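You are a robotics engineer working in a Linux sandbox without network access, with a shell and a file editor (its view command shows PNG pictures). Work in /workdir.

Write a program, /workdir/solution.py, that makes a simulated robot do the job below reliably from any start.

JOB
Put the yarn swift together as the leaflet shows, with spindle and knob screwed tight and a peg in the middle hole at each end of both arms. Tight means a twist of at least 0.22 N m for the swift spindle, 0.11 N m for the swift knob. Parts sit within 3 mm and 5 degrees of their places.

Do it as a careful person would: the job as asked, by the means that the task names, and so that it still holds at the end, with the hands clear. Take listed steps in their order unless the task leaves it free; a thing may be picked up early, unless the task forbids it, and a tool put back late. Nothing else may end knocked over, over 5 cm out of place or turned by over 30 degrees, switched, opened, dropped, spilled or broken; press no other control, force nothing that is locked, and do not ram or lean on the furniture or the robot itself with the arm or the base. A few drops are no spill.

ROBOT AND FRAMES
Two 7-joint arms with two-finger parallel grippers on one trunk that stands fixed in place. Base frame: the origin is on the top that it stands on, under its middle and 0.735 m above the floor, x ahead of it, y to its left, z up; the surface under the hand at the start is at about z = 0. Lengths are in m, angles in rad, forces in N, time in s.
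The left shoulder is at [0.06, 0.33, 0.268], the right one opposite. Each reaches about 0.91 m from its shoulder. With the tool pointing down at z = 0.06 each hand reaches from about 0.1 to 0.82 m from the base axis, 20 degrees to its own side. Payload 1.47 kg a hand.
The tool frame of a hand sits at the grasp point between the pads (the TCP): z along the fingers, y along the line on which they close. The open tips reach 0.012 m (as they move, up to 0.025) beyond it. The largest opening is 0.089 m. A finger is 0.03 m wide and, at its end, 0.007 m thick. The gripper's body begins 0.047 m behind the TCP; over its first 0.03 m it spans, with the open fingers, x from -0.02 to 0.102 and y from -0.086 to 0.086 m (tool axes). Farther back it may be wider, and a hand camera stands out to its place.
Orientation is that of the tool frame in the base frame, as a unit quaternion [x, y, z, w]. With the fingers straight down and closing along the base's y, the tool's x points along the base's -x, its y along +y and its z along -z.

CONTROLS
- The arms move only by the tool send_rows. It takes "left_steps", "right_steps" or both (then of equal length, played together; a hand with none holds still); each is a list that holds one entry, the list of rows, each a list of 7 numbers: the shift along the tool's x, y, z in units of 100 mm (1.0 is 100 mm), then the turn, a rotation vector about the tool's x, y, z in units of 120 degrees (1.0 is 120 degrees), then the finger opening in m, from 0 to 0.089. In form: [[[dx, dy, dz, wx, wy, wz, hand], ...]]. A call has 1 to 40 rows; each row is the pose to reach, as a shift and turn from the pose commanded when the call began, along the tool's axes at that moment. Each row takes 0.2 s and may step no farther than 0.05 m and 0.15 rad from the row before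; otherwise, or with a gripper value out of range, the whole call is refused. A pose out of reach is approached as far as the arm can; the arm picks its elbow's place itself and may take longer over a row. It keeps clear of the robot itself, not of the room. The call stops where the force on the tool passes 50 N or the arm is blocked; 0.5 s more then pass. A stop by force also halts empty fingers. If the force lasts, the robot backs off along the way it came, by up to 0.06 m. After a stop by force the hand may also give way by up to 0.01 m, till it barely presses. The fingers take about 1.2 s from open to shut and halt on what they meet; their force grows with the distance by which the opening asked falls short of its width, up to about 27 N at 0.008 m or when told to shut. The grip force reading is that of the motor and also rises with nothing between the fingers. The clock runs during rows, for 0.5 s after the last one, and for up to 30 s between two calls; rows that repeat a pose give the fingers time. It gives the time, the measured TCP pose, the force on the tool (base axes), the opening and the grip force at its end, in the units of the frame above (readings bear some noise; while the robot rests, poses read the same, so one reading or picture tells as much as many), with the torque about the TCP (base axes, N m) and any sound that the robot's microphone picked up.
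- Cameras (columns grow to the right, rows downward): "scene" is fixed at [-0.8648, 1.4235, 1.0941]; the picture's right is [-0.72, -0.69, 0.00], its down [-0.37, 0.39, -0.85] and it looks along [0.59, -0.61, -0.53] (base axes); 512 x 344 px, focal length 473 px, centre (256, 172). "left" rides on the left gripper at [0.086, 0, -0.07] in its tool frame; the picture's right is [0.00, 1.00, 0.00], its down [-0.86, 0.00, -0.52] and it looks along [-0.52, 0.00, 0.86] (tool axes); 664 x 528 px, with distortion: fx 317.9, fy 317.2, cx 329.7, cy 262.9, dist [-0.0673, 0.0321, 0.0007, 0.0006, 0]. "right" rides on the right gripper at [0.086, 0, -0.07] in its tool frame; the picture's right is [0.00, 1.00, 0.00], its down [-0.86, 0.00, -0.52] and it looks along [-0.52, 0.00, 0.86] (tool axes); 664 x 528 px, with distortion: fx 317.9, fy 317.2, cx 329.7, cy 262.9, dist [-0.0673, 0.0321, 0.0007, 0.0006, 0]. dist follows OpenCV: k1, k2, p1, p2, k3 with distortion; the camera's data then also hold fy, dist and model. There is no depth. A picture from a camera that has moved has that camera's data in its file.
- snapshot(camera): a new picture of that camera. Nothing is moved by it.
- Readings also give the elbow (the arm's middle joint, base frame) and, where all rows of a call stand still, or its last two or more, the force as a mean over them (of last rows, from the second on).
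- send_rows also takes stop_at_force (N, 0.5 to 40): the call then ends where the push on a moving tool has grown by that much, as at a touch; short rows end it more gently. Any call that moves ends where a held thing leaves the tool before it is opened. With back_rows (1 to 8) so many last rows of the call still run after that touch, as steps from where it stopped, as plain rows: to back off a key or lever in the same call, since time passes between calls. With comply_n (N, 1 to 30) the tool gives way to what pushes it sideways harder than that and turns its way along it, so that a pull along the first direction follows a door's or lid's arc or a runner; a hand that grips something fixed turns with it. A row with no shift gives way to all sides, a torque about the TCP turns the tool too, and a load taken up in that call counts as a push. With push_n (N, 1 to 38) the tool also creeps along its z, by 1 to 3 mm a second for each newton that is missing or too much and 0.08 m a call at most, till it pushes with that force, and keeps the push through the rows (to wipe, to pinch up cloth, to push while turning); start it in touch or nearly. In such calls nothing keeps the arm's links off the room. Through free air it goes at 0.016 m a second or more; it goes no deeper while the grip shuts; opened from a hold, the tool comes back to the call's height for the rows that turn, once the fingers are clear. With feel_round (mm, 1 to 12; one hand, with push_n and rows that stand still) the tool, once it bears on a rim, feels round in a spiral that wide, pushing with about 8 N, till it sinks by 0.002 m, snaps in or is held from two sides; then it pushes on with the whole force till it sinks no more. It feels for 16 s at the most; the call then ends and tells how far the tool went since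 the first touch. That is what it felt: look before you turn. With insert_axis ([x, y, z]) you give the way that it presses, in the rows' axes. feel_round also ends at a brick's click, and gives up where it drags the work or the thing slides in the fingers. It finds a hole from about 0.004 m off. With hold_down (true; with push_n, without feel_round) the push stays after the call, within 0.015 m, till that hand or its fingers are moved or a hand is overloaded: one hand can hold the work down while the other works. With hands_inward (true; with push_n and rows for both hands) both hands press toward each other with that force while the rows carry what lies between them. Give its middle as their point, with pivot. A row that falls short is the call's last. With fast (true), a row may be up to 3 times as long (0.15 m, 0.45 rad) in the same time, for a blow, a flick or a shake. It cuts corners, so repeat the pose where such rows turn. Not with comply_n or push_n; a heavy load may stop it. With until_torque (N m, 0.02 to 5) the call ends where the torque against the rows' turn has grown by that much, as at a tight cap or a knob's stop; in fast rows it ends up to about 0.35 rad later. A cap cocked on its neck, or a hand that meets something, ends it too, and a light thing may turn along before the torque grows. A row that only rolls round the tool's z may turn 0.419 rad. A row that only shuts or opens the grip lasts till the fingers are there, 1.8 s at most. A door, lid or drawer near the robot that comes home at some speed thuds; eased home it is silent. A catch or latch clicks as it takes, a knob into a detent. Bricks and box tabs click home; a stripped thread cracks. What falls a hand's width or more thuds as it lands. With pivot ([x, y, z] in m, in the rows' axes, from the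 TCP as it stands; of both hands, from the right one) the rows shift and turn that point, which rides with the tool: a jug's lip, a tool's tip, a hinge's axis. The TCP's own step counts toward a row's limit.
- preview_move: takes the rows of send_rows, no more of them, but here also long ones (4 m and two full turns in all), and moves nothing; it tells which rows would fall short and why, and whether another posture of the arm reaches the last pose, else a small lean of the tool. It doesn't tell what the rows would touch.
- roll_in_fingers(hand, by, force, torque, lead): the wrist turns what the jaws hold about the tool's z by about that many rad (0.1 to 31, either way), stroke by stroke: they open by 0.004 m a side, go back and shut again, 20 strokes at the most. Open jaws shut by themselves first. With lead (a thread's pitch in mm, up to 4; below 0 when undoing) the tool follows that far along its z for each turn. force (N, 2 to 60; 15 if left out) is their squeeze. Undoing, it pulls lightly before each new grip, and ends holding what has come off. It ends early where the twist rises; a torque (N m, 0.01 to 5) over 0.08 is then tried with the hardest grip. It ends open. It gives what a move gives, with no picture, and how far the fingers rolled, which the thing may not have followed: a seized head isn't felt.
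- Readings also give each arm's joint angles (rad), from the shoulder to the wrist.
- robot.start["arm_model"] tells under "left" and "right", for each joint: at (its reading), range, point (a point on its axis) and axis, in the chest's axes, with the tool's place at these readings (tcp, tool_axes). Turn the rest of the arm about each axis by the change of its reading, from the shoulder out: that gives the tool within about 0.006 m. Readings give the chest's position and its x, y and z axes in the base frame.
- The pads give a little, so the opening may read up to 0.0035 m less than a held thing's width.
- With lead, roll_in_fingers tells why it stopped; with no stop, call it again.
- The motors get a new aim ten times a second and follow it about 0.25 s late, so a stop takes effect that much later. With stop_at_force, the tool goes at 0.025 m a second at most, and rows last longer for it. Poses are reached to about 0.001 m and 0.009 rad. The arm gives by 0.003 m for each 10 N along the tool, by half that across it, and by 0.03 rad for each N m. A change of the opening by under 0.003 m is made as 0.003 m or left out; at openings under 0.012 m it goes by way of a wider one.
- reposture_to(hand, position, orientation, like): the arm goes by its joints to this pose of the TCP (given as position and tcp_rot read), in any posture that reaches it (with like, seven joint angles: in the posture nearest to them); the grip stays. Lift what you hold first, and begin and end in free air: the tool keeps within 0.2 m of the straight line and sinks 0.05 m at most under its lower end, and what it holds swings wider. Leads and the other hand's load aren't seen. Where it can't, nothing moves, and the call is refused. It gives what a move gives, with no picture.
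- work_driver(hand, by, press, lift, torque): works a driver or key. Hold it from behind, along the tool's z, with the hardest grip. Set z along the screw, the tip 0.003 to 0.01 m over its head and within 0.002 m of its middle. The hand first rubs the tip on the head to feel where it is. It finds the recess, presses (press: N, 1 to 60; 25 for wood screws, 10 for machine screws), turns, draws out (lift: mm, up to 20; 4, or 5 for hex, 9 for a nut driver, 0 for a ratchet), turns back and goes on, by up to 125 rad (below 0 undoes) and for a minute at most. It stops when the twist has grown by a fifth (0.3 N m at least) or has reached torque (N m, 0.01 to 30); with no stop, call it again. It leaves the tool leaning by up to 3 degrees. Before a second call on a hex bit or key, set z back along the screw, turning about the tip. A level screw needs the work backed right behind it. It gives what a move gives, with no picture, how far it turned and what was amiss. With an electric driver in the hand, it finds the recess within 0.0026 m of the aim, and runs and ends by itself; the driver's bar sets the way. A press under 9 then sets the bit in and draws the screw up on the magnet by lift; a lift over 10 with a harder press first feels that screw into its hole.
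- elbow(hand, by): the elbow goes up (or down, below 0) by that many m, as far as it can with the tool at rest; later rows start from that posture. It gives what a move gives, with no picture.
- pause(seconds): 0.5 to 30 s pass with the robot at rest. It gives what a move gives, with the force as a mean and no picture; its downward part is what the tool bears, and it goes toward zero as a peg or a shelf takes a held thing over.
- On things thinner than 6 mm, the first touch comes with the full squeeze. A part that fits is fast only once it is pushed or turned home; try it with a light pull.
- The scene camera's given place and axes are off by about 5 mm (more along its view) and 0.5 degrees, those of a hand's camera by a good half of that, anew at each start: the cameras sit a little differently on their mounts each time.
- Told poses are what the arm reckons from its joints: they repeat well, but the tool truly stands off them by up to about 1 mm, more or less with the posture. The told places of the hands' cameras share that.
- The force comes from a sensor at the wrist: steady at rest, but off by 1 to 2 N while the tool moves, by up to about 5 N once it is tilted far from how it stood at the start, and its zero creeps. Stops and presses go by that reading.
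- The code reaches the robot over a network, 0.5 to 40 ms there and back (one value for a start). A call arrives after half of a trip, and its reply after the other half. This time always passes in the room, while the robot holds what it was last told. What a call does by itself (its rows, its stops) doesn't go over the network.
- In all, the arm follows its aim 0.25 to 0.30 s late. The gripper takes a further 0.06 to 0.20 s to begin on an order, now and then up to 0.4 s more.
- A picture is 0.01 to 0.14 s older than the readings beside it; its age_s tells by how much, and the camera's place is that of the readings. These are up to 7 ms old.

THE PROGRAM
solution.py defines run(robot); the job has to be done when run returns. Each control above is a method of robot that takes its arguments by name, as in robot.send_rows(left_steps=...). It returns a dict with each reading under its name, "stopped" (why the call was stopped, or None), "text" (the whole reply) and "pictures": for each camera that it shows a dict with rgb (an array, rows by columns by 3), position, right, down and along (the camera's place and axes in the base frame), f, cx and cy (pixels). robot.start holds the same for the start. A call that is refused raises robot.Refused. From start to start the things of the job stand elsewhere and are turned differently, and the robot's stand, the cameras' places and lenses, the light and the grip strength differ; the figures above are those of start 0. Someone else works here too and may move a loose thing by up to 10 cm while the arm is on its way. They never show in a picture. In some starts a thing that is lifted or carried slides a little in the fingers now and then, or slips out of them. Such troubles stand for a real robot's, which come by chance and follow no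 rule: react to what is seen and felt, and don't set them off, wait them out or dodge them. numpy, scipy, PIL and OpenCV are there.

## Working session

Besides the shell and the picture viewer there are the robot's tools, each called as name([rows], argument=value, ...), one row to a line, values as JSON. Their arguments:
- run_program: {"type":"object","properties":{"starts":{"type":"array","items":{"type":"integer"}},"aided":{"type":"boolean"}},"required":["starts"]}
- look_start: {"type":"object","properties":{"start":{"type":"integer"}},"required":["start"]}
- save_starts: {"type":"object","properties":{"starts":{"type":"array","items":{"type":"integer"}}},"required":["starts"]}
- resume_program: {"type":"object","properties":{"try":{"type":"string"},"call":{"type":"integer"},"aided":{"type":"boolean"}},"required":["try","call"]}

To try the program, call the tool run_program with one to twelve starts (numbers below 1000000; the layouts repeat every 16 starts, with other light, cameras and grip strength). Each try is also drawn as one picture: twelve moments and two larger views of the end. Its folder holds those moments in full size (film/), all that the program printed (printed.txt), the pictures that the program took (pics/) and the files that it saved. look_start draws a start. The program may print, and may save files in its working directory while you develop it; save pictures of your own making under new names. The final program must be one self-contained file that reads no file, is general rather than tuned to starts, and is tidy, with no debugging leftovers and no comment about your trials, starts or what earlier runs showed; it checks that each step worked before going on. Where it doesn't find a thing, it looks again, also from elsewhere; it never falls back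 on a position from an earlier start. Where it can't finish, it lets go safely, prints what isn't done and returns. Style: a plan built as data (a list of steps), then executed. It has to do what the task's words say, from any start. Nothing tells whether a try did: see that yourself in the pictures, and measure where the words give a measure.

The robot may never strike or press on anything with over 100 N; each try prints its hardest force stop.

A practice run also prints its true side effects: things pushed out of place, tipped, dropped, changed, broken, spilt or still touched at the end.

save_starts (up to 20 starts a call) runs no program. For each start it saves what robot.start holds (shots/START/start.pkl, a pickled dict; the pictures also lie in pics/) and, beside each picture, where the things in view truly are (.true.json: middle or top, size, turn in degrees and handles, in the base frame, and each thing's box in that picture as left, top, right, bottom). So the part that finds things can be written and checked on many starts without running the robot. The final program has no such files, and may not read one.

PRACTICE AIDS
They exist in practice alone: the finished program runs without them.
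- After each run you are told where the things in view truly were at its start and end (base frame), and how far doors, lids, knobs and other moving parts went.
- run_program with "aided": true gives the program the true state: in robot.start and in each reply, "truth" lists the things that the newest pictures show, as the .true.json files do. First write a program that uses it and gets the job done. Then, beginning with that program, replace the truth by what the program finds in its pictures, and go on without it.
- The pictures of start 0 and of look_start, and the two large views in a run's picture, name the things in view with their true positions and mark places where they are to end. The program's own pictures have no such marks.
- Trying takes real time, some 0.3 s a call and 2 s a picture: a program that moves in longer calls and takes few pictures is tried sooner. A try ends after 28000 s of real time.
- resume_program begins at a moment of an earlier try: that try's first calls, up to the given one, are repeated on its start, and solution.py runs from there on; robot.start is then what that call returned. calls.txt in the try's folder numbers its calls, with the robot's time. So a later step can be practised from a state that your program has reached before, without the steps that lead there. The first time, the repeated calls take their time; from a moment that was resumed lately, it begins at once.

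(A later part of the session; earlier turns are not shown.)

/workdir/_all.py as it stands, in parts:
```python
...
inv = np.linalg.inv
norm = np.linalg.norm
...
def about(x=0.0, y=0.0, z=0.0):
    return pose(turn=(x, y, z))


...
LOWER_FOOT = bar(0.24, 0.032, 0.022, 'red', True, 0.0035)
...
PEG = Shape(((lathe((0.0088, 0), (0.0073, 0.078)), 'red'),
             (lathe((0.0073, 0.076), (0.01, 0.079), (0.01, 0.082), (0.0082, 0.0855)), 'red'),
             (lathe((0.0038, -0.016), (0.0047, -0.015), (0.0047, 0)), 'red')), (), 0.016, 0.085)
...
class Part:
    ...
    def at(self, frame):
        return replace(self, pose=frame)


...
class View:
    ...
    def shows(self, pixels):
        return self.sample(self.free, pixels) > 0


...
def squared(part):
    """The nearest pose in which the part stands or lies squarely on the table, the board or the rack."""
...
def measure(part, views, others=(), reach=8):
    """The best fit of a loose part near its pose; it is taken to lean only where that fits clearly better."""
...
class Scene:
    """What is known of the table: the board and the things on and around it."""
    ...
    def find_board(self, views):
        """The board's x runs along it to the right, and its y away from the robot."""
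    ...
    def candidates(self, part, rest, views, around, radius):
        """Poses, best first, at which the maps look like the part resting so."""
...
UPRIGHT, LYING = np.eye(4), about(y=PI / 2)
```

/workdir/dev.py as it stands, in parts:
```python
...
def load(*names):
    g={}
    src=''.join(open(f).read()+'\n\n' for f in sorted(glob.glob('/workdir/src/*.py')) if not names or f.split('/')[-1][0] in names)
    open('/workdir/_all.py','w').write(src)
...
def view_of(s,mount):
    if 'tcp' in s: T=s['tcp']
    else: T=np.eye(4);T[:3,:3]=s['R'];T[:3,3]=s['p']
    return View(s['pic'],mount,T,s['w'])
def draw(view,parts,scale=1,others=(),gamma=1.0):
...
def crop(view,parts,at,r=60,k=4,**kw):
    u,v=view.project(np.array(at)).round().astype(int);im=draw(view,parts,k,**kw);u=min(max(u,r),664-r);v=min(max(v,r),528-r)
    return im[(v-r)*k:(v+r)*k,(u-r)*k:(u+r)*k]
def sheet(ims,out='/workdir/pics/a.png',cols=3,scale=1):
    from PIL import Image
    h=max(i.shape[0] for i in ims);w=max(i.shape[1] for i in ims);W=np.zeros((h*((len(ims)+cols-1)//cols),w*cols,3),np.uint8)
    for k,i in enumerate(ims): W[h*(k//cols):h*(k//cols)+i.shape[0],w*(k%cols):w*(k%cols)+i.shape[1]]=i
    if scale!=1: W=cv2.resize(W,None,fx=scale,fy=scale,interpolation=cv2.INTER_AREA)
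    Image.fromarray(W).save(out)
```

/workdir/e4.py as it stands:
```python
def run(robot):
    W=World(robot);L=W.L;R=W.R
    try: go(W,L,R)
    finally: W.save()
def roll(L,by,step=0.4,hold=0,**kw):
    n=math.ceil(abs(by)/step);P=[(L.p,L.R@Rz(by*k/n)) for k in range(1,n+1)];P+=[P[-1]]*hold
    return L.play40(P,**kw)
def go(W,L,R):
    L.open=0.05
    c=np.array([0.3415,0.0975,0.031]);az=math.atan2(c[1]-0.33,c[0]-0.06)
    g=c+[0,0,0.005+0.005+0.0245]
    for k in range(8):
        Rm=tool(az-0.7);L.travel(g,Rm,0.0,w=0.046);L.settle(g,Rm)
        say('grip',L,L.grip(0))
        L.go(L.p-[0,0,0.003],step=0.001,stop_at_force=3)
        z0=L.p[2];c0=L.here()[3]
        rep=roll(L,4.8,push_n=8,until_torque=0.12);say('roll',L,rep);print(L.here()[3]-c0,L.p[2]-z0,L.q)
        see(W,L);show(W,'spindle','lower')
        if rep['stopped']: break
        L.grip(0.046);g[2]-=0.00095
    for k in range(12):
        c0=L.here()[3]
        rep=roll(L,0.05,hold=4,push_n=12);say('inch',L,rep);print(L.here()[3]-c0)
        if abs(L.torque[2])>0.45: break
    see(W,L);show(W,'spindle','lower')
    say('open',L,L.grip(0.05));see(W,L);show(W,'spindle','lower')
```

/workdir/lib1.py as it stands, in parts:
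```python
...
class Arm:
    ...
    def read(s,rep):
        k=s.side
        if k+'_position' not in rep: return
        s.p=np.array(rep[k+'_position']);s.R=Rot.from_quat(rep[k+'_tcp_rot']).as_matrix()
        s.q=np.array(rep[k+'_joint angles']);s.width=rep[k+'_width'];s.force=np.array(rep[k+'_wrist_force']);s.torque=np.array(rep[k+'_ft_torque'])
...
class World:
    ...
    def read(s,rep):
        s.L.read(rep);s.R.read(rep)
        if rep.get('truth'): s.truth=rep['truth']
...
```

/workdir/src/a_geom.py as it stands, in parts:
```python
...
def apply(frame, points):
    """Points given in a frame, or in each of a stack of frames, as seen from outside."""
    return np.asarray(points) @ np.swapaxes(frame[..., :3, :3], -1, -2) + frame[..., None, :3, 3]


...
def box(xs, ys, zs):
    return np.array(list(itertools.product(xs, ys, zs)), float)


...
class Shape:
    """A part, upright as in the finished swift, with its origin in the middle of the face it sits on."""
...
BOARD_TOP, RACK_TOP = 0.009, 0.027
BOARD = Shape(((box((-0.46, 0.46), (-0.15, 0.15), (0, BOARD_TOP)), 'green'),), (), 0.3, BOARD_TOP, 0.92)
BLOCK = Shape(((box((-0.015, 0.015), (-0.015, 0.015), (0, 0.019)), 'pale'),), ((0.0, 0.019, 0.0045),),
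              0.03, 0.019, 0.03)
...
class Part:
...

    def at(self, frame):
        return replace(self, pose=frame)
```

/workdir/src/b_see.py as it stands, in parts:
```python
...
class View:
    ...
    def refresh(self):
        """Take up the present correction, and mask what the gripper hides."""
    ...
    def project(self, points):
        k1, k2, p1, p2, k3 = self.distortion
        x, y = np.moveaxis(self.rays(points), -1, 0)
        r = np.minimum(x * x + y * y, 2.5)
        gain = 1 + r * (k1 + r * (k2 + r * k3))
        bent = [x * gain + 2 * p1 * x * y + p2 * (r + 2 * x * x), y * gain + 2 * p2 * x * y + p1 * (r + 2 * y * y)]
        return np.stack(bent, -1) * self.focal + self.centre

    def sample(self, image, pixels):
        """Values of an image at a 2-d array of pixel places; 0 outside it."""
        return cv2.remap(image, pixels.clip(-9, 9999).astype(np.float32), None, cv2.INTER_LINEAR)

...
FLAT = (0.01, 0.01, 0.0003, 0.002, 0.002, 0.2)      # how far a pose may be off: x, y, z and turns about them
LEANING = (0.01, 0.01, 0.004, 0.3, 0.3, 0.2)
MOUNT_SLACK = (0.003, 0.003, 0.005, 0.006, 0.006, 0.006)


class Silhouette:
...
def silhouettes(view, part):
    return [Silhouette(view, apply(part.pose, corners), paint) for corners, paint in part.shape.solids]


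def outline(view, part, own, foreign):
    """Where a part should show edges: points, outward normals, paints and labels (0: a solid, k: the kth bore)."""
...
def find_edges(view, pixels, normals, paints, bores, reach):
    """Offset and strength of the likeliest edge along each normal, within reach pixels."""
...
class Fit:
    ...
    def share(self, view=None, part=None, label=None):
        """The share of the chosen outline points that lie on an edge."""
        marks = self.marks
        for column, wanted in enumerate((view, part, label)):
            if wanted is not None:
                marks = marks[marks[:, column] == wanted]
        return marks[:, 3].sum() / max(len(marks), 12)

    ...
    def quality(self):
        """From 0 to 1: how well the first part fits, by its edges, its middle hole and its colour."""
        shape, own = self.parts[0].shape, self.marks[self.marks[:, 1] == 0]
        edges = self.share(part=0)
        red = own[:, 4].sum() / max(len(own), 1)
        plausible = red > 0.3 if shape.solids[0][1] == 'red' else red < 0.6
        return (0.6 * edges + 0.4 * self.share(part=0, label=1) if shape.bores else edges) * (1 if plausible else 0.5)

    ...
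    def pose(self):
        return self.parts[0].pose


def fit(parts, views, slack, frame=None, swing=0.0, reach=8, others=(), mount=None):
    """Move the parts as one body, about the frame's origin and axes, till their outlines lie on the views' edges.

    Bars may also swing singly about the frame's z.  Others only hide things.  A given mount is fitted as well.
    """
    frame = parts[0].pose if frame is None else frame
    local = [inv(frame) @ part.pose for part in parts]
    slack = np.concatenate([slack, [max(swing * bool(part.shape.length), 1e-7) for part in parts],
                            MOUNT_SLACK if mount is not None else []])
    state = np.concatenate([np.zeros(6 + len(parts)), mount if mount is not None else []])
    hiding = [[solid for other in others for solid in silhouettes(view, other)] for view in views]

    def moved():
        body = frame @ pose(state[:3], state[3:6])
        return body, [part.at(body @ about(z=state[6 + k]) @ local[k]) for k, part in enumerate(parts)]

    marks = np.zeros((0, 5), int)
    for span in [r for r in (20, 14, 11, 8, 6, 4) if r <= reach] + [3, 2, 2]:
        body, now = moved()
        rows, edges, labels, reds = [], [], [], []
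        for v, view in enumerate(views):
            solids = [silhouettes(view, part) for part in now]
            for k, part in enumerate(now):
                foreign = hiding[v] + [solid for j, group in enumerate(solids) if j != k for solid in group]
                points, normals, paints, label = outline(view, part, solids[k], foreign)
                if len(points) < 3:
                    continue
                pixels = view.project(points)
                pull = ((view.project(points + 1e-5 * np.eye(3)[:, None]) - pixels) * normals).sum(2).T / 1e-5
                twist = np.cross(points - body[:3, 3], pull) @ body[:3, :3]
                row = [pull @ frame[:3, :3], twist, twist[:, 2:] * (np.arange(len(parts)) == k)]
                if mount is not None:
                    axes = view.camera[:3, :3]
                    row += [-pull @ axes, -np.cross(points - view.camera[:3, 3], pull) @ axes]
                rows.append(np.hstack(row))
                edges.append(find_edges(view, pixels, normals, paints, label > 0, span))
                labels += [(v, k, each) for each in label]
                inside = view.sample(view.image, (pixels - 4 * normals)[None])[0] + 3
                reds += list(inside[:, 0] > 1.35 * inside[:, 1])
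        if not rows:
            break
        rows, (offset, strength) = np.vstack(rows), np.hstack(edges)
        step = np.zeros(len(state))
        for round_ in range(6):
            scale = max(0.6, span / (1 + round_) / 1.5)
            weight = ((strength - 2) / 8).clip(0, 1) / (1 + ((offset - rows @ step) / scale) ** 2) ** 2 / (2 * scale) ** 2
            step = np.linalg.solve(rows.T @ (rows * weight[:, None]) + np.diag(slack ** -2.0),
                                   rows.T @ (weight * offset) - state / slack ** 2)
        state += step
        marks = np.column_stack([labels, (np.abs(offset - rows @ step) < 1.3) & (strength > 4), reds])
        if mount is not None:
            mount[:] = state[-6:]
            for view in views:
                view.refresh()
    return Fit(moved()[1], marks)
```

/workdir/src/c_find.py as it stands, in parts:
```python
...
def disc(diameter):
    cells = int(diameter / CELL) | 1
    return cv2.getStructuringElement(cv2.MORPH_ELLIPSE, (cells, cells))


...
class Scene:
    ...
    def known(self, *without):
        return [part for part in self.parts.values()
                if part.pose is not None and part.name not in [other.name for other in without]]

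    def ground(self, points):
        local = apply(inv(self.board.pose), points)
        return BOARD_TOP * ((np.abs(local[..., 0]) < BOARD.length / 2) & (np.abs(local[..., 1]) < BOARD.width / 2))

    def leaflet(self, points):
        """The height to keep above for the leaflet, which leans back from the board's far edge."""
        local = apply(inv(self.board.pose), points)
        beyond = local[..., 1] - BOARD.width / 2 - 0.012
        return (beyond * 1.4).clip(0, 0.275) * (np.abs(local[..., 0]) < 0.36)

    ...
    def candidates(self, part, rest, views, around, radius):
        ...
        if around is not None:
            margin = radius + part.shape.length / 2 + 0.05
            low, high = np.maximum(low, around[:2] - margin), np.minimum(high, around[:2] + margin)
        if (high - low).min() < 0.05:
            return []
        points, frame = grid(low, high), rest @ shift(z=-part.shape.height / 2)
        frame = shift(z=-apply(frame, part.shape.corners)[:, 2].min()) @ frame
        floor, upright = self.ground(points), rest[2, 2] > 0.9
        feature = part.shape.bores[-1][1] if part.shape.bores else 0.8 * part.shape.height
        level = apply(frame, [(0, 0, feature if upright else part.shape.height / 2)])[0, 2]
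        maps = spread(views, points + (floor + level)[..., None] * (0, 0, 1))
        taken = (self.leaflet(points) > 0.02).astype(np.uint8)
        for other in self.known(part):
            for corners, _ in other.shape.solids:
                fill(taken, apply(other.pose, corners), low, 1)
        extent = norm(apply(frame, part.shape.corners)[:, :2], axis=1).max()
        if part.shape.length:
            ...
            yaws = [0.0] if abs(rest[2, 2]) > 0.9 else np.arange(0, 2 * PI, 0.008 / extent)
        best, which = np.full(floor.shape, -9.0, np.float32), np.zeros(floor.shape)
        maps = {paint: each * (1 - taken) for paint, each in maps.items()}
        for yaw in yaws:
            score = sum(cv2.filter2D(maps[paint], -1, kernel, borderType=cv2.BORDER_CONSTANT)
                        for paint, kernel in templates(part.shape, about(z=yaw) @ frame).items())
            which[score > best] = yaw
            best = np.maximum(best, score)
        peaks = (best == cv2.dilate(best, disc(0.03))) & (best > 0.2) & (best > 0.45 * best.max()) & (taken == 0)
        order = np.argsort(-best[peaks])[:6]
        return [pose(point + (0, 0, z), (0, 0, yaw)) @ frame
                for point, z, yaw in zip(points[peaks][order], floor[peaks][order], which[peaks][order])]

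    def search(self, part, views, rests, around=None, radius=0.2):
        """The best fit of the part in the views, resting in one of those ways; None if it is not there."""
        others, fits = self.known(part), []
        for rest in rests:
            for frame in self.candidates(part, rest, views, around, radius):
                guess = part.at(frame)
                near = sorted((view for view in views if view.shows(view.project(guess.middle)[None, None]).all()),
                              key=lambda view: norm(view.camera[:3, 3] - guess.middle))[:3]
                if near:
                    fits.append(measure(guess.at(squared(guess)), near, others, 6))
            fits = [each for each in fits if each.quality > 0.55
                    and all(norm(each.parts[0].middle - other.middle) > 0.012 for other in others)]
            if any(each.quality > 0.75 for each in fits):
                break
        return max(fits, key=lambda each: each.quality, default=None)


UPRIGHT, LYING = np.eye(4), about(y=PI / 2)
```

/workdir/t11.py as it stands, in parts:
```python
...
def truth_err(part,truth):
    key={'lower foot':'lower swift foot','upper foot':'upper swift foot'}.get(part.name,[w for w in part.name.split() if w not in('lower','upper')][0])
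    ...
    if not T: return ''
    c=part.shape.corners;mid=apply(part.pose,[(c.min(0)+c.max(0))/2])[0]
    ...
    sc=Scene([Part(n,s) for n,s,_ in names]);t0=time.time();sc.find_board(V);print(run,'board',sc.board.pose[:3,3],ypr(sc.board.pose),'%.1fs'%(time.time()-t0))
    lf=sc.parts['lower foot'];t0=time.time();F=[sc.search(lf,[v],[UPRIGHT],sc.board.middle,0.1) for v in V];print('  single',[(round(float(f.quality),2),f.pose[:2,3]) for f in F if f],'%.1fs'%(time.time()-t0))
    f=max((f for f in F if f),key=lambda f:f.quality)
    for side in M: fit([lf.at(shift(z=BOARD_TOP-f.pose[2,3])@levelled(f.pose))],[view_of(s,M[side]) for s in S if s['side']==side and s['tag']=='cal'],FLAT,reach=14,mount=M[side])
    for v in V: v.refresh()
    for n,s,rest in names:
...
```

```bash
cd /workdir; grep -n "cal" e4.py e5.py | head; python - <<'E'
import re
s=open('src/b_see.py').read()
old=s[s.index("def fit(parts"):]
new='''def fit(parts, views, slack, frame=None, swing=0.0, reach=8, others=(), mount=None):
    """Move the parts as one body, about the frame's origin and axes, till their outlines lie on the views' edges.

    Bars may also swing singly about the frame's z.  Others only hide things.  A given mount is fitted as well.
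    The unknowns are: the body's pose, the swings, a small drift of each picture, and the mount.
    """
    frame = parts[0].pose if frame is None else frame
    local = [inv(frame) @ part.pose for part in parts]
    swings = [max(swing * bool(part.shape.length), 1e-7) for part in parts]
    drifts = [PICTURE_DRIFT if len(views) > 1 else 1e-3] * 2 * len(views)
    slack = np.concatenate([slack, swings, drifts, MOUNT_SLACK if mount is not None else []])
    state = np.concatenate([np.zeros(6 + len(swings) + len(drifts)), mount if mount is not None else []])
    drift = state[6 + len(swings):][:len(drifts)].reshape(-1, 2)
    hiding = [[solid for other in others for solid in silhouettes(view, other)] for view in views]

    def moved():
        body = frame @ pose(state[:3], state[3:6])
        return body, [part.at(body @ about(z=state[6 + k]) @ local[k]) for k, part in enumerate(parts)]

    marks = np.zeros((0, 5), int)
    for span in [r for r in (20, 14, 11, 8, 6, 4) if r <= reach] + [3, 2, 2]:
        body, now = moved()
        rows, edges, labels, reds = [], [], [], []
        for v, view in enumerate(views):
            solids = [silhouettes(view, part) for part in now]
            for k, part in enumerate(now):
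                foreign = hiding[v] + [solid for j, group in enumerate(solids) if j != k for solid in group]
                points, normals, paints, label = outline(view, part, solids[k], foreign)
                if len(points) < 3:
                    continue
                pixels = view.project(points)
                pull = ((view.project(points + 1e-5 * np.eye(3)[:, None]) - pixels) * normals).sum(2).T / 1e-5
                twist = np.cross(points - body[:3, 3], pull) @ body[:3, :3]
                row = [pull @ frame[:3, :3], twist, twist[:, 2:] * (np.arange(len(parts)) == k),
                       np.kron(np.arange(len(views)) == v, normals)]
                if mount is not None:
                    axes = view.camera[:3, :3]
                    row += [-pull @ axes, -np.cross(points - view.camera[:3, 3], pull) @ axes]
                rows.append(np.hstack(row))
                edges.append(find_edges(view, pixels + drift[v], normals, paints, label > 0, span))
                labels += [(v, k, each) for each in label]
                inside = view.sample(view.image, (pixels + drift[v] - 2.5 * normals)[None])[0] + 3
                reds += list(inside[:, 0] > 1.35 * inside[:, 1])
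        if not rows:
            break
        rows, (offset, strength) = np.vstack(rows), np.hstack(edges)
        step = np.zeros(len(state))
        for round_ in range(6):
            scale = max(0.6, span / (1 + round_) / 1.5)
            weight = ((strength - 2) / 8).clip(0, 1) / (1 + ((offset - rows @ step) / scale) ** 2) ** 2 / (2 * scale) ** 2
            step = np.linalg.solve(rows.T @ (rows * weight[:, None]) + np.diag(slack ** -2.0),
                                   rows.T @ (weight * offset) - state / slack ** 2)
        state += step
        marks = np.column_stack([labels, (np.abs(offset - rows @ step) < 1.3) & (strength > 4), reds])
        if mount is not None:
            mount[:] = state[-6:]
            for view in views:
                view.refresh()
    return Fit(moved()[1], marks)
'''
s=s.replace(old,new).replace("MOUNT_SLACK = (0.003, 0.003, 0.005, 0.006, 0.006, 0.006)\n","MOUNT_SLACK = (0.003, 0.003, 0.005, 0.006, 0.006, 0.006)\nPICTURE_DRIFT = 1.0                                 # pixels\n")
open('src/b_see.py','w').write(s)
E
cat > t13.py <<'E'
from dev import *
from t11 import truth_err
for run in sys.argv[1:]:
    S=pickle.load(open(f'runs/{run}/shots.pkl','rb'));truth=[x for s in S for x in s['truth'] or []]
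    t=[x for x in truth if x['name']=='lower swift foot'][0]
    lf=Part('lower foot',LOWER_FOOT,pose((*t['centre'][:2],0.009),(0,0,np.radians(t['yaw']))))
    for side in('left','right'):
        for tags in (('cal',),('cal','survey')):
            M=np.zeros(6);V=[view_of(s,M) for s in S if s['side']==side and s['tag'] in tags]
            t0=time.time();f=fit([lf],V,FLAT,reach=14,mount=M)
            print(run,side,tags,np.round(M*1000,1),np.round((f.pose-lf.pose)[:3,3]*1000,1),[round(float(f.share(view=v)),2) for v in range(len(V))],'%.1f'%(time.time()-t0))
E
python t13.py 009_start15 010_start0 010_start3 010_start9 010_start12
```

```text
e5.py:19:            a.travel(np.array([c[0],c[1],z]),tool(az+phi),0.09);a.go(a.p);see(W,a,'cal')
e5.py:43:                W.call('send_rows',right_steps=[[[*map(float,R.R.T@np.array(ax)/0.1),0,0,0,0.03]]]);o.append(np.round((R.p-p0-np.array(ax)*(k+1))*1e4).astype(int).tolist())
009_start15 left ('cal',) [ 1.8 -1.7  2.6 -3.7  0.1 -0.7] [ 0.1 -0.1  0. ] [0.56, 1.0, 0.76, 0.99, 0.57, 0.88, 0.84] 0.4
009_start15 left ('cal', 'survey') [ 1.8 -1.5  2.7 -2.3 -0.4 -1. ] [ 0.1 -0.2  0. ] [0.0, 0.96, 0.97, 0.98, 0.56, 1.0, 0.7, 0.99, 0.56, 0.88, 0.86] 0.6
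009_start15 right ('cal',) [-3.6 -4.5  0.7 -4.6 -2.7 -0.1] [-0.9 -0.1  0. ] [0.56, 0.95, 0.99, 0.54, 0.99, 0.71, 1.0] 0.5
009_start15 right ('cal', 'survey') [-4.1 -4.3  0.7 -3.2  0.  -3. ] [-0.9 -0.1  0. ] [0.0, 0.67, 0.94, 1.0, 0.57, 0.96, 0.99, 0.53, 1.0, 0.72, 1.0] 0.7
010_start0 left ('cal',) [ 0.6 -2.5 -4.9 -6.1  1.8  0.9] [-0.1  0.1 -0. ] [0.63, 1.0, 0.79, 0.45, 0.64, 0.96, 0.79] 0.3
010_start0 left ('cal', 'survey') [ 0.3 -2.5 -4.9 -5.7  3.4 -0.5] [-0.1  0.1 -0. ] [0.0, 0.95, 0.98, 0.95, 0.62, 1.0, 0.8, 0.45, 0.63, 0.96, 0.79] 0.4
010_start0 right ('cal',) [1.  0.3 1.9 0.8 2.3 1. ] [0.  0.4 0. ] [0.89, 0.52, 0.44, 0.68, 0.99, 0.89, 1.0] 0.3
010_start0 right ('cal', 'survey') [ 0.4  0.5  1.8  1.5  5.9 -0.4] [0.  0.5 0. ] [0.0, 0.85, 0.94, 0.8, 0.9, 0.52, 0.43, 0.67, 0.99, 0.86, 1.0] 0.4
010_start3 left ('cal',) [ 0.5 -2.  -4.   1.4 -1.2 -1.2] [-0.2 -0.3 -0. ] [0.5, 1.0, 0.72, 0.98, 0.44, 0.93, 1.0] 0.4
010_start3 left ('cal', 'survey') [ 0.9 -1.8 -3.9  2.5 -3.5  0.9] [-0.2 -0.4 -0. ] [0.0, 0.64, 0.82, 0.98, 0.5, 1.0, 0.72, 0.96, 0.44, 0.93, 0.88] 0.4
010_start3 right ('cal',) [ 0.3 -4.5  1.  -3.   2.2  1.2] [ 0.2 -0.1  0. ] [0.48, 0.98, 0.88, 0.44, 0.98, 0.71, 1.0] 0.3
010_start3 right ('cal', 'survey') [ 0.4 -4.4  1.  -2.2  1.7  2. ] [ 0.1 -0.   0. ] [0.0, 0.76, 0.86, 1.0, 0.48, 0.98, 0.89, 0.44, 0.98, 0.71, 1.0] 0.4
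010_start9 left ('cal',) [-1.3  2.9  1.8 -4.1  3.9  2.9] [ 0.4 -0.  -0. ] [0.94, 1.0, 0.74, 0.99, 0.8, 0.99, 0.84] 0.3
010_start9 left ('cal', 'survey') [-1.   2.8  1.8 -4.7  2.7  2.5] [ 0.4 -0.1 -0. ] [0.0, 0.89, 0.99, 1.0, 0.94, 1.0, 0.73, 0.99, 0.8, 0.99, 0.84] 0.4
010_start9 right ('cal',) [ 0.3  0.7 -1.8  0.6 -2.8 -1.6] [ 0.4  0.5 -0. ] [0.57, 0.52, 0.51, 0.89, 0.98, 0.71, 1.0] 0.4
010_start9 right ('cal', 'survey') [-0.1  0.9 -1.8  1.1 -0.7 -2.6] [ 0.4  0.5 -0. ] [0.0, 0.68, 0.95, 0.99, 0.56, 0.53, 0.5, 0.85, 0.97, 0.71, 1.0] 0.6
010_start12 left ('cal',) [-0.8  0.5 -1.7 -3.6 -5.6 -2.9] [-1.1  0.  -0. ] [0.53, 1.0, 0.71, 0.92, 0.78, 0.91, 0.73] 0.3
010_start12 left ('cal', 'survey') [-0.8  0.8 -1.7 -2.1 -5.8 -8.3] [-1.1 -0.  -0. ] [0.0, 0.61, 0.94, 0.97, 0.52, 1.0, 0.73, 0.93, 0.81, 0.9, 0.73] 0.6
010_start12 right ('cal',) [-2.  -0.7 -4.1 -5.2 -1.8 -0.3] [ 0.5 -0.2 -0. ] [0.92, 0.88, 0.92, 0.54, 0.95, 0.73, 1.0] 0.4
010_start12 right ('cal', 'survey') [-2.  -0.6 -4.1 -4.6 -1.8 -0.9] [ 0.4 -0.2 -0. ] [0.0, 0.74, 0.98, 0.99, 0.91, 0.88, 0.92, 0.55, 0.95, 0.73, 1.0] 0.5
```

```bash
cd /workdir; sed -n 10,24p e5.py; cat > t14.py <<'E'
from dev import *
run,side=sys.argv[1:3]
S=pickle.load(open(f'runs/{run}/shots.pkl','rb'));truth=[x for s in S for x in s['truth'] or []]
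t=[x for x in truth if x['name']=='lower swift foot'][0]
lf=Part('lower foot',LOWER_FOOT,pose((*t['centre'][:2],0.009),(0,0,np.radians(t['yaw']))))
M=np.zeros(6);V=[view_of(s,M) for s in S if s['side']==side and s['tag'] in('cal','survey')]
f=fit([lf],V,FLAT,reach=14,mount=M)
sheet([draw(v,f.parts,gamma=0.7) for v in V[4:10]])
E
python t14.py 010_start3 left
```

```text
    T={}
    def note():
        for x in W.truth: T[x['name'],round(x['centre'][0],2),round(x['centre'][1],2)]=x
    note();c=np.array(true(W,'lower swift')['centre']);park(R)
    for a in (L,R):
        for az in (1.15,0.4,-0.35,-1.1):
            a.travel(*polar(a,0.37,az,0.33,-np.pi,0.1),0.33);a.go(a.p);see(W,a,'survey');note()
        az=math.atan2(c[1]-a.base[1],c[0]-a.base[0])
        for phi,z in ((-3.1,0.2),(-5.2,0.2),(-5.4,0.09),(-3.8,0.09),(-2.2,0.09),(-0.7,0.09),(-1.0,0.2)):
            a.travel(np.array([c[0],c[1],z]),tool(az+phi),0.09);a.go(a.p);see(W,a,'cal')
        for x in list(T.values()):
            n=x['name']
            if 'leaflet' in n or 'board' in n or 'lower' in n: continue
            p=np.array(x['centre']);d=p-a.base;az=math.atan2(d[1],d[0]);r=np.hypot(d[0],d[1])
            if (p[1]>c[1]-0.02)!=(a is L): continue
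```

View /workdir/pics/a.png

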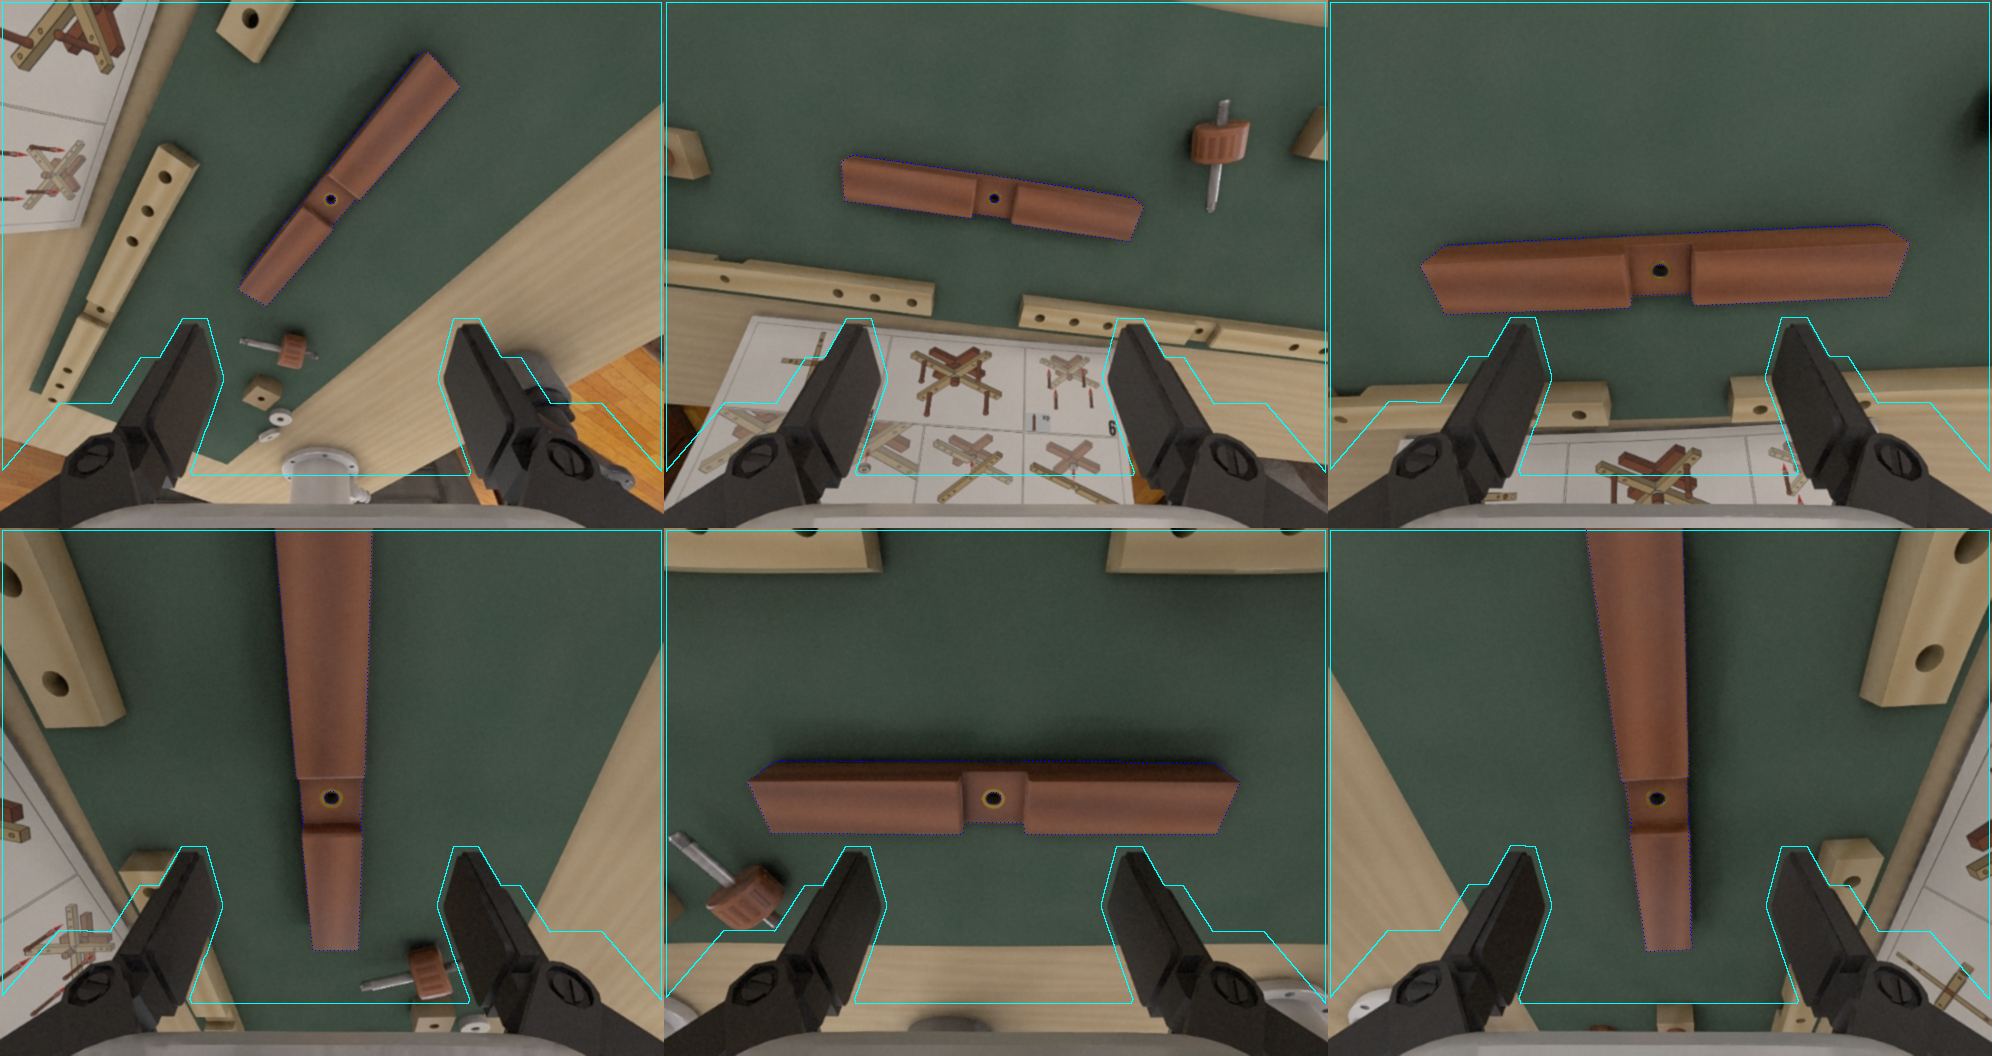

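```bash
cd /workdir; cat > t15.py <<'E'
from dev import *
from t11 import truth_err
def setup(run):
    S=pickle.load(open(f'runs/{run}/shots.pkl','rb'));truth=[x for s in S for x in s['truth'] or []]
    t=[x for x in truth if x['name']=='lower swift foot'][0]
    lf=Part('lower foot',LOWER_FOOT,pose((*t['centre'][:2],0.009),(0,0,np.radians(t['yaw']))))
    M={k:np.zeros(6) for k in('left','right')}
    for side in M: fit([lf],[view_of(s,M[side]) for s in S if s['side']==side and s['tag'] in('cal','survey')],FLAT,reach=14,mount=M[side])
    V=[view_of(s,M[s['side']]) for s in S if s['tag']=='survey']
    return S,truth,M,V,lf
if __name__=='__main__':
  ims=[]
  for run in sys.argv[1:]:
    S,truth,M,V,lf=setup(run)
    sc=Scene([lf]);sc.find_board(V);p=Part('peg',PEG)
    C=sc.candidates(p,UPRIGHT,V,None,0.2)
    for fr in C:
        guess=p.at(fr)
        near = sorted((view for view in V if view.shows(view.project(guess.middle)[None, None]).all()),key=lambda view: norm(view.camera[:3, 3] - guess.middle))[:3]
        f=measure(guess.at(squared(guess)),near,[lf],6)
        print(run,fr[:3,3],'q %.2f'%f.quality,[round(float(f.share(view=v)),2) for v in range(len(near))],truth_err(f.parts[0],truth),'red %.2f'%f.marks[:,4].mean())
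    t=[x for x in truth if 'peg' in x['name']];c=np.mean([x['centre'] for x in t],0)
    near=sorted(V,key=lambda view: norm(view.camera[:3, 3] - c))[:3]
    P=[Part('p',PEG,pose((*x['centre'][:2],0.027))) for x in {round(x['centre'][1],2):x for x in t}.values()]
    ims+=[crop(v,P,c,r=90,k=3) for v in near]
  sheet(ims,scale=1)
E
python t15.py 010_start12 010_start0
```

```text
010_start12 [0.6093 0.4382 0.016 ] q 0.10 [0.1] [268.2 848.7  -0.2] tilt 0/0 red 0.48
010_start12 [-0.1007 -0.5938  0.016 ] q 0.00 [0.0] [-440.7  -39.8   -0.2] tilt 0/0 red 1.00
010_start12 [0.3173 0.2042 0.025 ] q 0.07 [0.19, 0.08] [-24.1 611.   -0.3] tilt 0/0 red 0.27
010_start12 [-0.0967 -0.2118  0.016 ] q 0.08 [0.08] [-437.4  202.    -0.2] tilt 0/0 red 1.00
010_start12 [-0.0367 -0.5118  0.016 ] q 0.05 [0.06, 0.05, 0.06] [-378.5   -4.2   -0.3] tilt 0/0 red 0.62
010_start12 [ 0.4293 -0.7678  0.016 ] q 0.04 [0.04] [  94.8 -214.5   -0.2] tilt 0/0 red 0.89
010_start0 [0.2601 0.8223 0.016 ] q 0.15 [0.28, 0.0] [-32.4 885.1  -0.2] tilt 0/0 red 0.44
010_start0 [0.0761 0.8703 0.016 ] q 0.07 [0.07] [-213.4  931.9   -0.2] tilt 0/0 red 0.93
010_start0 [-0.1539  0.2883  0.016 ] q 0.00 [0.0, 0.0] [-443.5  348.7   -0.2] tilt 0/0 red 0.81
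010_start0 [0.0421 0.8243 0.016 ] q 0.05 [0.04, 0.08] [-246.7  883.3   -0.3] tilt 0/0 red 0.59
010_start0 [0.1741 0.8243 0.016 ] q 0.14 [0.14] [-110.2  881.4   -0.3] tilt 0/0 red 0.68
010_start0 [ 0.2901 -0.1097  0.025 ] q 0.70 [1.0, 0.64, 0.53] [-0.   0.3 -0.2] tilt 0/0 red 1.00
```

View /workdir/pics/a.png

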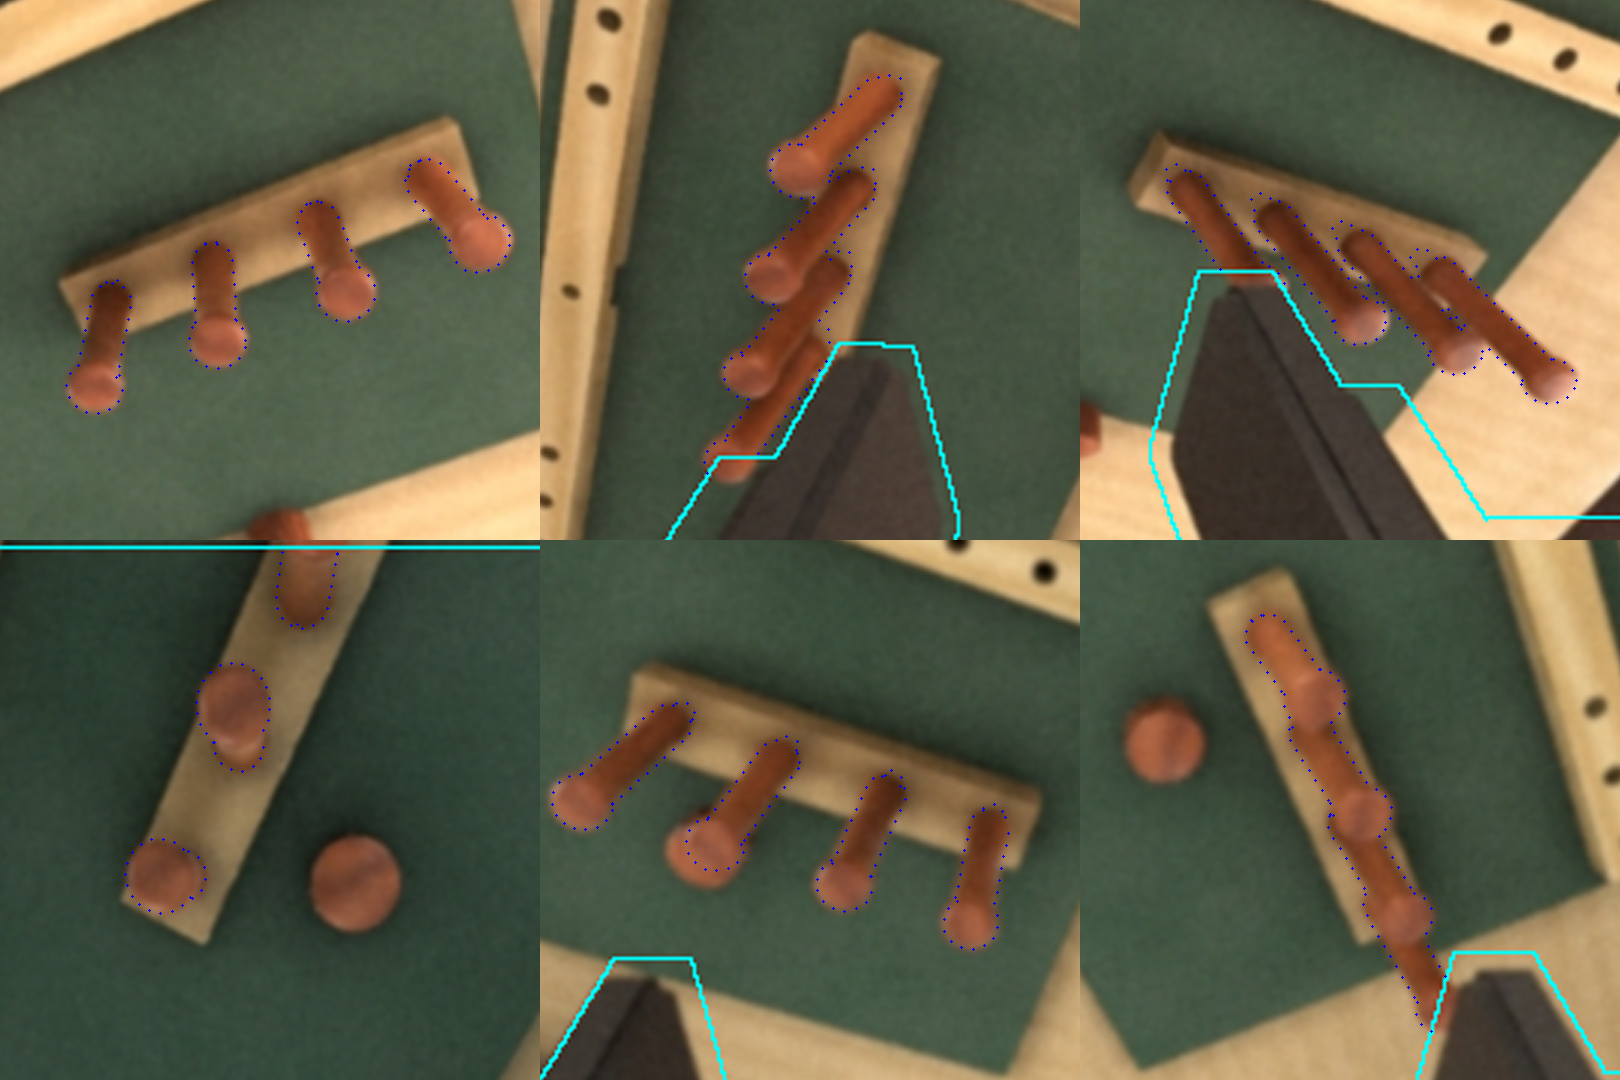

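```bash
cd /workdir; python - <<'E'
s=open('src/c_find.py').read()
old=s[s.index("    def ground(self"):s.index("    def leaflet(self")]
new='''    def off_board(self, points):
        """How far points lie outside the board's edge; below 0 on the board."""
        local = apply(inv(self.board.pose), points)
        return (np.abs(local[..., :2]) - (BOARD.length / 2, BOARD.width / 2)).max(-1)

    def ground(self, points):
        return BOARD_TOP * (self.off_board(points) < 0)

'''
s=s.replace(old,new)
s=s.replace("else 0.8 * part.shape.height","else 0.93 * part.shape.height")
old=s[s.index("        peaks = (best == cv2.dilate"):s.index("        return [pose(point + (0, 0, z)")]
new='''        peaks = (best == cv2.dilate(best, disc(0.03))) & (best > 0.2) & (taken == 0)
        order = np.argsort(2 * self.off_board(points[peaks]).clip(0) - best[peaks])[:8]
'''
s=s.replace(old,new)
old=s[s.index("    def search(self"):s.index("UPRIGHT, LYING =")]
new='''    def search(self, part, views, rests, around=None, radius=0.2):
        """The best fit of the part in the views, resting in one of those ways; None if it is not there."""
        others, best = self.known(part), None
        for frame in (frame for rest in rests for frame in self.candidates(part, rest, views, around, radius)):
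            guess = part.at(frame)
            near = sorted((view for view in views if view.shows(view.project(guess.middle)[None, None]).all()),
                          key=lambda view: norm(view.camera[:3, 3] - guess.middle))[:3]
            found = measure(guess.at(squared(guess)), near, others, 6)
            if found.quality > (best.quality if best else 0.55) and not any(
                    other.contains(found.parts[0].middle) for other in others):
                best = found
                if best.quality > 0.88:
                    break
        return best


'''
s=s.replace(old,new)
open('src/c_find.py','w').write(s)
s=open('src/a_geom.py').read()
s=s.replace('''    def at(self, frame):
        return replace(self, pose=frame)''','''    def at(self, frame):
        return replace(self, pose=frame)

    def contains(self, point):
        local, corners = apply(inv(self.pose), [point])[0], self.shape.corners
        return bool(((local > corners.min(0)) & (local < corners.max(0))).all())''')
s=s.replace('''BLOCK = Shape(''','''RACK = Shape(((box((-0.098, 0.098), (-0.016, 0.016), (0, RACK_TOP - BOARD_TOP)), 'pale'),), (), 0.032, 0.018, 0.196)
BLOCK = Shape(''')
open('src/a_geom.py','w').write(s)
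s=open('src/b_see.py').read()
s=s.replace("        edges = self.share(part=0)\n","        edges = (self.share(part=0) + max((self.share(view, 0) for view in set(own[:, 0])), default=0)) / 2\n")
open('src/b_see.py','w').write(s)
s=open('t11.py').read()
a=s.index("    lf=sc.parts['lower foot'];t0");b=s.index("    for v in V: v.refresh()")
s=s[:a]+'''    lf=sc.parts['lower foot'];t0=time.time();f=sc.search(lf,V,[UPRIGHT],sc.board.middle,0.02);print('  pre',f and f.quality,f and f.pose[:3,3],'%.1fs'%(time.time()-t0))
    for side in M: fit([lf.at(squared(f.parts[0]))],[view_of(s,M[side]) for s in S if s['side']==side and s['tag'] in('cal','survey')],FLAT,reach=14,mount=M[side])
'''+s[b:]
open('t11.py','w').write(s)
s=open('src/c_find.py').read()
s=s.replace("& (best > 0.2) & (taken == 0)\n","& (best > 0.2) & (taken == 0)\n        if around is not None:\n            peaks &= norm(points[..., :2] - around[:2], axis=2) < radius\n")
open('src/c_find.py','w').write(s)
E
sed -i 's/sc.board.middle,0.02)/sc.board.middle,0.06)/' t11.py
(python t11.py 009_start15 010_start0 010_start3 > o1.txt &  python t11.py 010_start9 010_start12 > o2.txt; wait); cat o1.txt o2.txt
```

```text
009_start15 board [ 0.3399 -0.0504  0.0003] [-90.2279   0.1034   0.0058] 1.2s
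  pre 0.8783783783783784 [ 0.3417 -0.0542  0.0092] 1.0s
  lower foot  q 0.99 [-0.5 -0.2  0. ] tilt 0/0 3.8s
  upper foot  q 1.00 [ 0.1 -0.7  0. ] tilt 0/0 2.8s
  lower arm   q 1.00 [ 0.3 -0.2  0.2] tilt 0/0 2.3s
  upper arm   q 0.99 [-1.1  0.1  0.2] tilt 0/180 2.3s
  peg 0       q 0.93 [-0.3  0.3 -0.3] tilt 0/0 0.7s
  peg 1       q 0.78 [-0.6  0.5 -0.2] tilt 0/0 1.1s
  peg 2       q 0.81 [-0.5  0.3 -0.3] tilt 0/0 1.2s
  peg 3       q 0.75 [-1.   0.7 -0.3] tilt 0/0 1.0s
  spindle     q 0.93 [-0.7 -0.5  0. ] tilt 90/90 2.0s
  knob        q 0.84 [-1.   0.1 -0.5] tilt 4/0 0.8s
  ring 1      q 0.94 [-0.3 -0.3  0. ] tilt 0/0 0.6s
  ring 2      q 0.93 [-0.6 -0.9 -0. ] tilt 0/0 0.6s
  block       q 0.83 [0.2492 0.2003 0.009 ] 2.2s
  board [ 0.3395 -0.05   -0.0005] [-90.0245   0.0326  -0.0634]
010_start0 board [ 0.2894  0.2004 -0.0003] [-90.0402   0.0292  -0.0839] 1.5s
  pre 0.9915349035242206 [0.2897 0.2024 0.0064] 0.9s
  lower foot  q 0.99 [0.1 0.1 0. ] tilt 0/0 3.1s
  upper foot  q 0.98 [0.4 0.8 0.9] tilt 0/1 2.9s
  lower arm   q 0.97 [0.4 0.7 0.1] tilt 0/0 2.3s
  upper arm   q 0.97 [0.1 0.2 0.1] tilt 0/180 2.4s
  peg 0       q 0.93 [ 0.2  0.5 -0.3] tilt 0/0 0.5s
  peg 1       q 0.87 [-0.1  0.3 -0.2] tilt 0/0 0.9s
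  peg 2       q 0.86 [ 0.1  0.3 -0.3] tilt 0/0 1.1s
  peg 3       q 0.97 [ 0.3  0.7 -0.3] tilt 0/0 0.6s
  spindle     q 0.94 [-0.8  0.5 -0. ] tilt 90/90 2.3s
  knob        q 0.99 [ 0.1  0.1 -0. ] tilt 0/0 0.5s
  ring 1      q 0.93 [ 0.5  1.6 -0. ] tilt 0/0 0.6s
  ring 2      q 0.93 [-0.2  1.8  0. ] tilt 0/0 0.5s
  block       q 0.86 [0.2005 0.4517 0.009 ] 2.1s
  board [ 0.2889  0.2007 -0.0004] [-90.073   -0.0156   0.1935]
010_start3 board [ 0.3381 -0.0512  0.0005] [-89.8594  -0.1336   0.0167] 1.1s
  pre 0.8683783783783784 [ 0.3376 -0.0506  0.0091] 1.1s
  lower foot  q 0.99 [ 0.2 -0.2  0. ] tilt 0/0 3.3s
  upper foot  q 0.98 [-0.5  0.2  0.1] tilt 4/1 3.2s
  lower arm   q 1.00 [ 0.3 -0.4  0.1] tilt 0/0 2.6s
  upper arm   q 1.00 [ 0.4 -0.1  0.2] tilt 0/180 2.0s
  peg 0       q 0.80 [ 0.2  0.2 -0.3] tilt 0/0 0.8s
  peg 1       q 0.78 [ 0.   0.  -0.3] tilt 0/0 0.8s
  peg 2       q 0.78 [ 0.3 -0.1 -0.3] tilt 0/0 0.8s
  peg 3       q 0.78 [ 0.2  0.1 -0.3] tilt 0/0 0.8s
  spindle     q 0.93 [0.2 0.1 0. ] tilt 90/90 1.8s
  knob        q 0.96 [ 0.5 -0.  -0. ] tilt 0/0 0.4s
  ring 1      q 0.95 [-0.1 -0.1  0. ] tilt 0/0 0.4s
  ring 2      q 1.00 [-0.1  0.5 -0.8] tilt 31/31 0.4s
  block       q 0.82 [0.2503 0.2    0.0096] 1.7s
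  board [ 0.3402 -0.0507  0.0001] [-90.0267  -0.0395  -0.0935]
010_start9 board [ 0.3434  0.1013 -0.    ] [-89.9313  -0.0481  -0.0769] 1.6s
  pre 0.9923679060665361 [0.3431 0.0983 0.0089] 1.2s
  lower foot  q 1.00 [ 0.7  0.1 -0. ] tilt 0/0 2.9s
  upper foot  q 1.00 [ 0.4 -0.  -0.2] tilt 2/1 3.0s
  lower arm   q 1.00 [1.  0.4 0.3] tilt 0/0 2.8s
  upper arm   q 1.00 [1.9 0.9 0.4] tilt 0/180 2.3s
  peg 0       q 0.93 [ 1.1 -0.3 -0.3] tilt 0/0 0.6s
  peg 1       q 0.89 [ 1.1 -0.  -0.3] tilt 0/0 0.5s
  peg 2       q 0.89 [ 1.   0.  -0.3] tilt 0/0 0.5s
  peg 3       q 0.89 [ 1.1 -0.  -0.3] tilt 0/0 0.5s
  spindle     q 0.95 [ 1.2 -0.3  0. ] tilt 90/90 2.0s
  knob        q 0.99 [ 1.2 -0.3 -0. ] tilt 0/0 0.5s
  ring 1      q 0.93 [-0.1 -0.5 -0. ] tilt 0/0 0.5s
  ring 2      q 0.75 [-1.1 -5.4 -9.9] tilt 36/39 2.0s
  block       q 0.84 [0.2504 0.3492 0.009 ] 1.9s
  board [0.3405 0.1001 0.0001] [-89.9143  -0.0249  -0.0522]
010_start12 board [ 0.3386 -0.1527 -0.0006] [-90.0879  -0.0243   0.0271] 1.0s
  pre 0.9631241912156505 [ 0.3402 -0.1529  0.0095] 0.7s
  lower foot  q 0.99 [-0.6 -1.   0. ] tilt 0/0 3.7s
  upper foot  q 0.99 [-0.3  0.4  0.9] tilt 0/1 2.9s
  lower arm   q 0.99 [-1.7 -0.8  0.1] tilt 0/0 2.9s
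  upper arm   q 1.00 [ 0.6 -0.6  0.2] tilt 0/180 2.2s
  peg 0       q 0.97 [ 0.6 -0.9 -0.3] tilt 0/0 0.7s
  peg 1       q 0.90 [ 0.5 -0.7 -0.3] tilt 0/0 0.6s
  peg 2       q 0.89 [ 0.5 -0.6 -0.3] tilt 0/0 0.5s
  peg 3       q 0.94 [ 0.5 -0.7 -0.3] tilt 0/0 0.7s
  spindle     q 0.85 [-1.7  0.3  0. ] tilt 90/90 3.0s
  knob        q 0.88 [ 1.2 -0.4 -3.4] tilt 17/27 0.6s
  ring 1      q 0.93 [-1.6 -0.5  0. ] tilt 0/0 0.5s
  ring 2      q 0.94 [-0.1 -1.2  5. ] tilt 0/18 0.5s
  block       q 0.78 [0.2517 0.0966 0.0106] 2.2s
  board [ 0.3397 -0.1496  0.0001] [-89.972   -0.0076  -0.1556]
```

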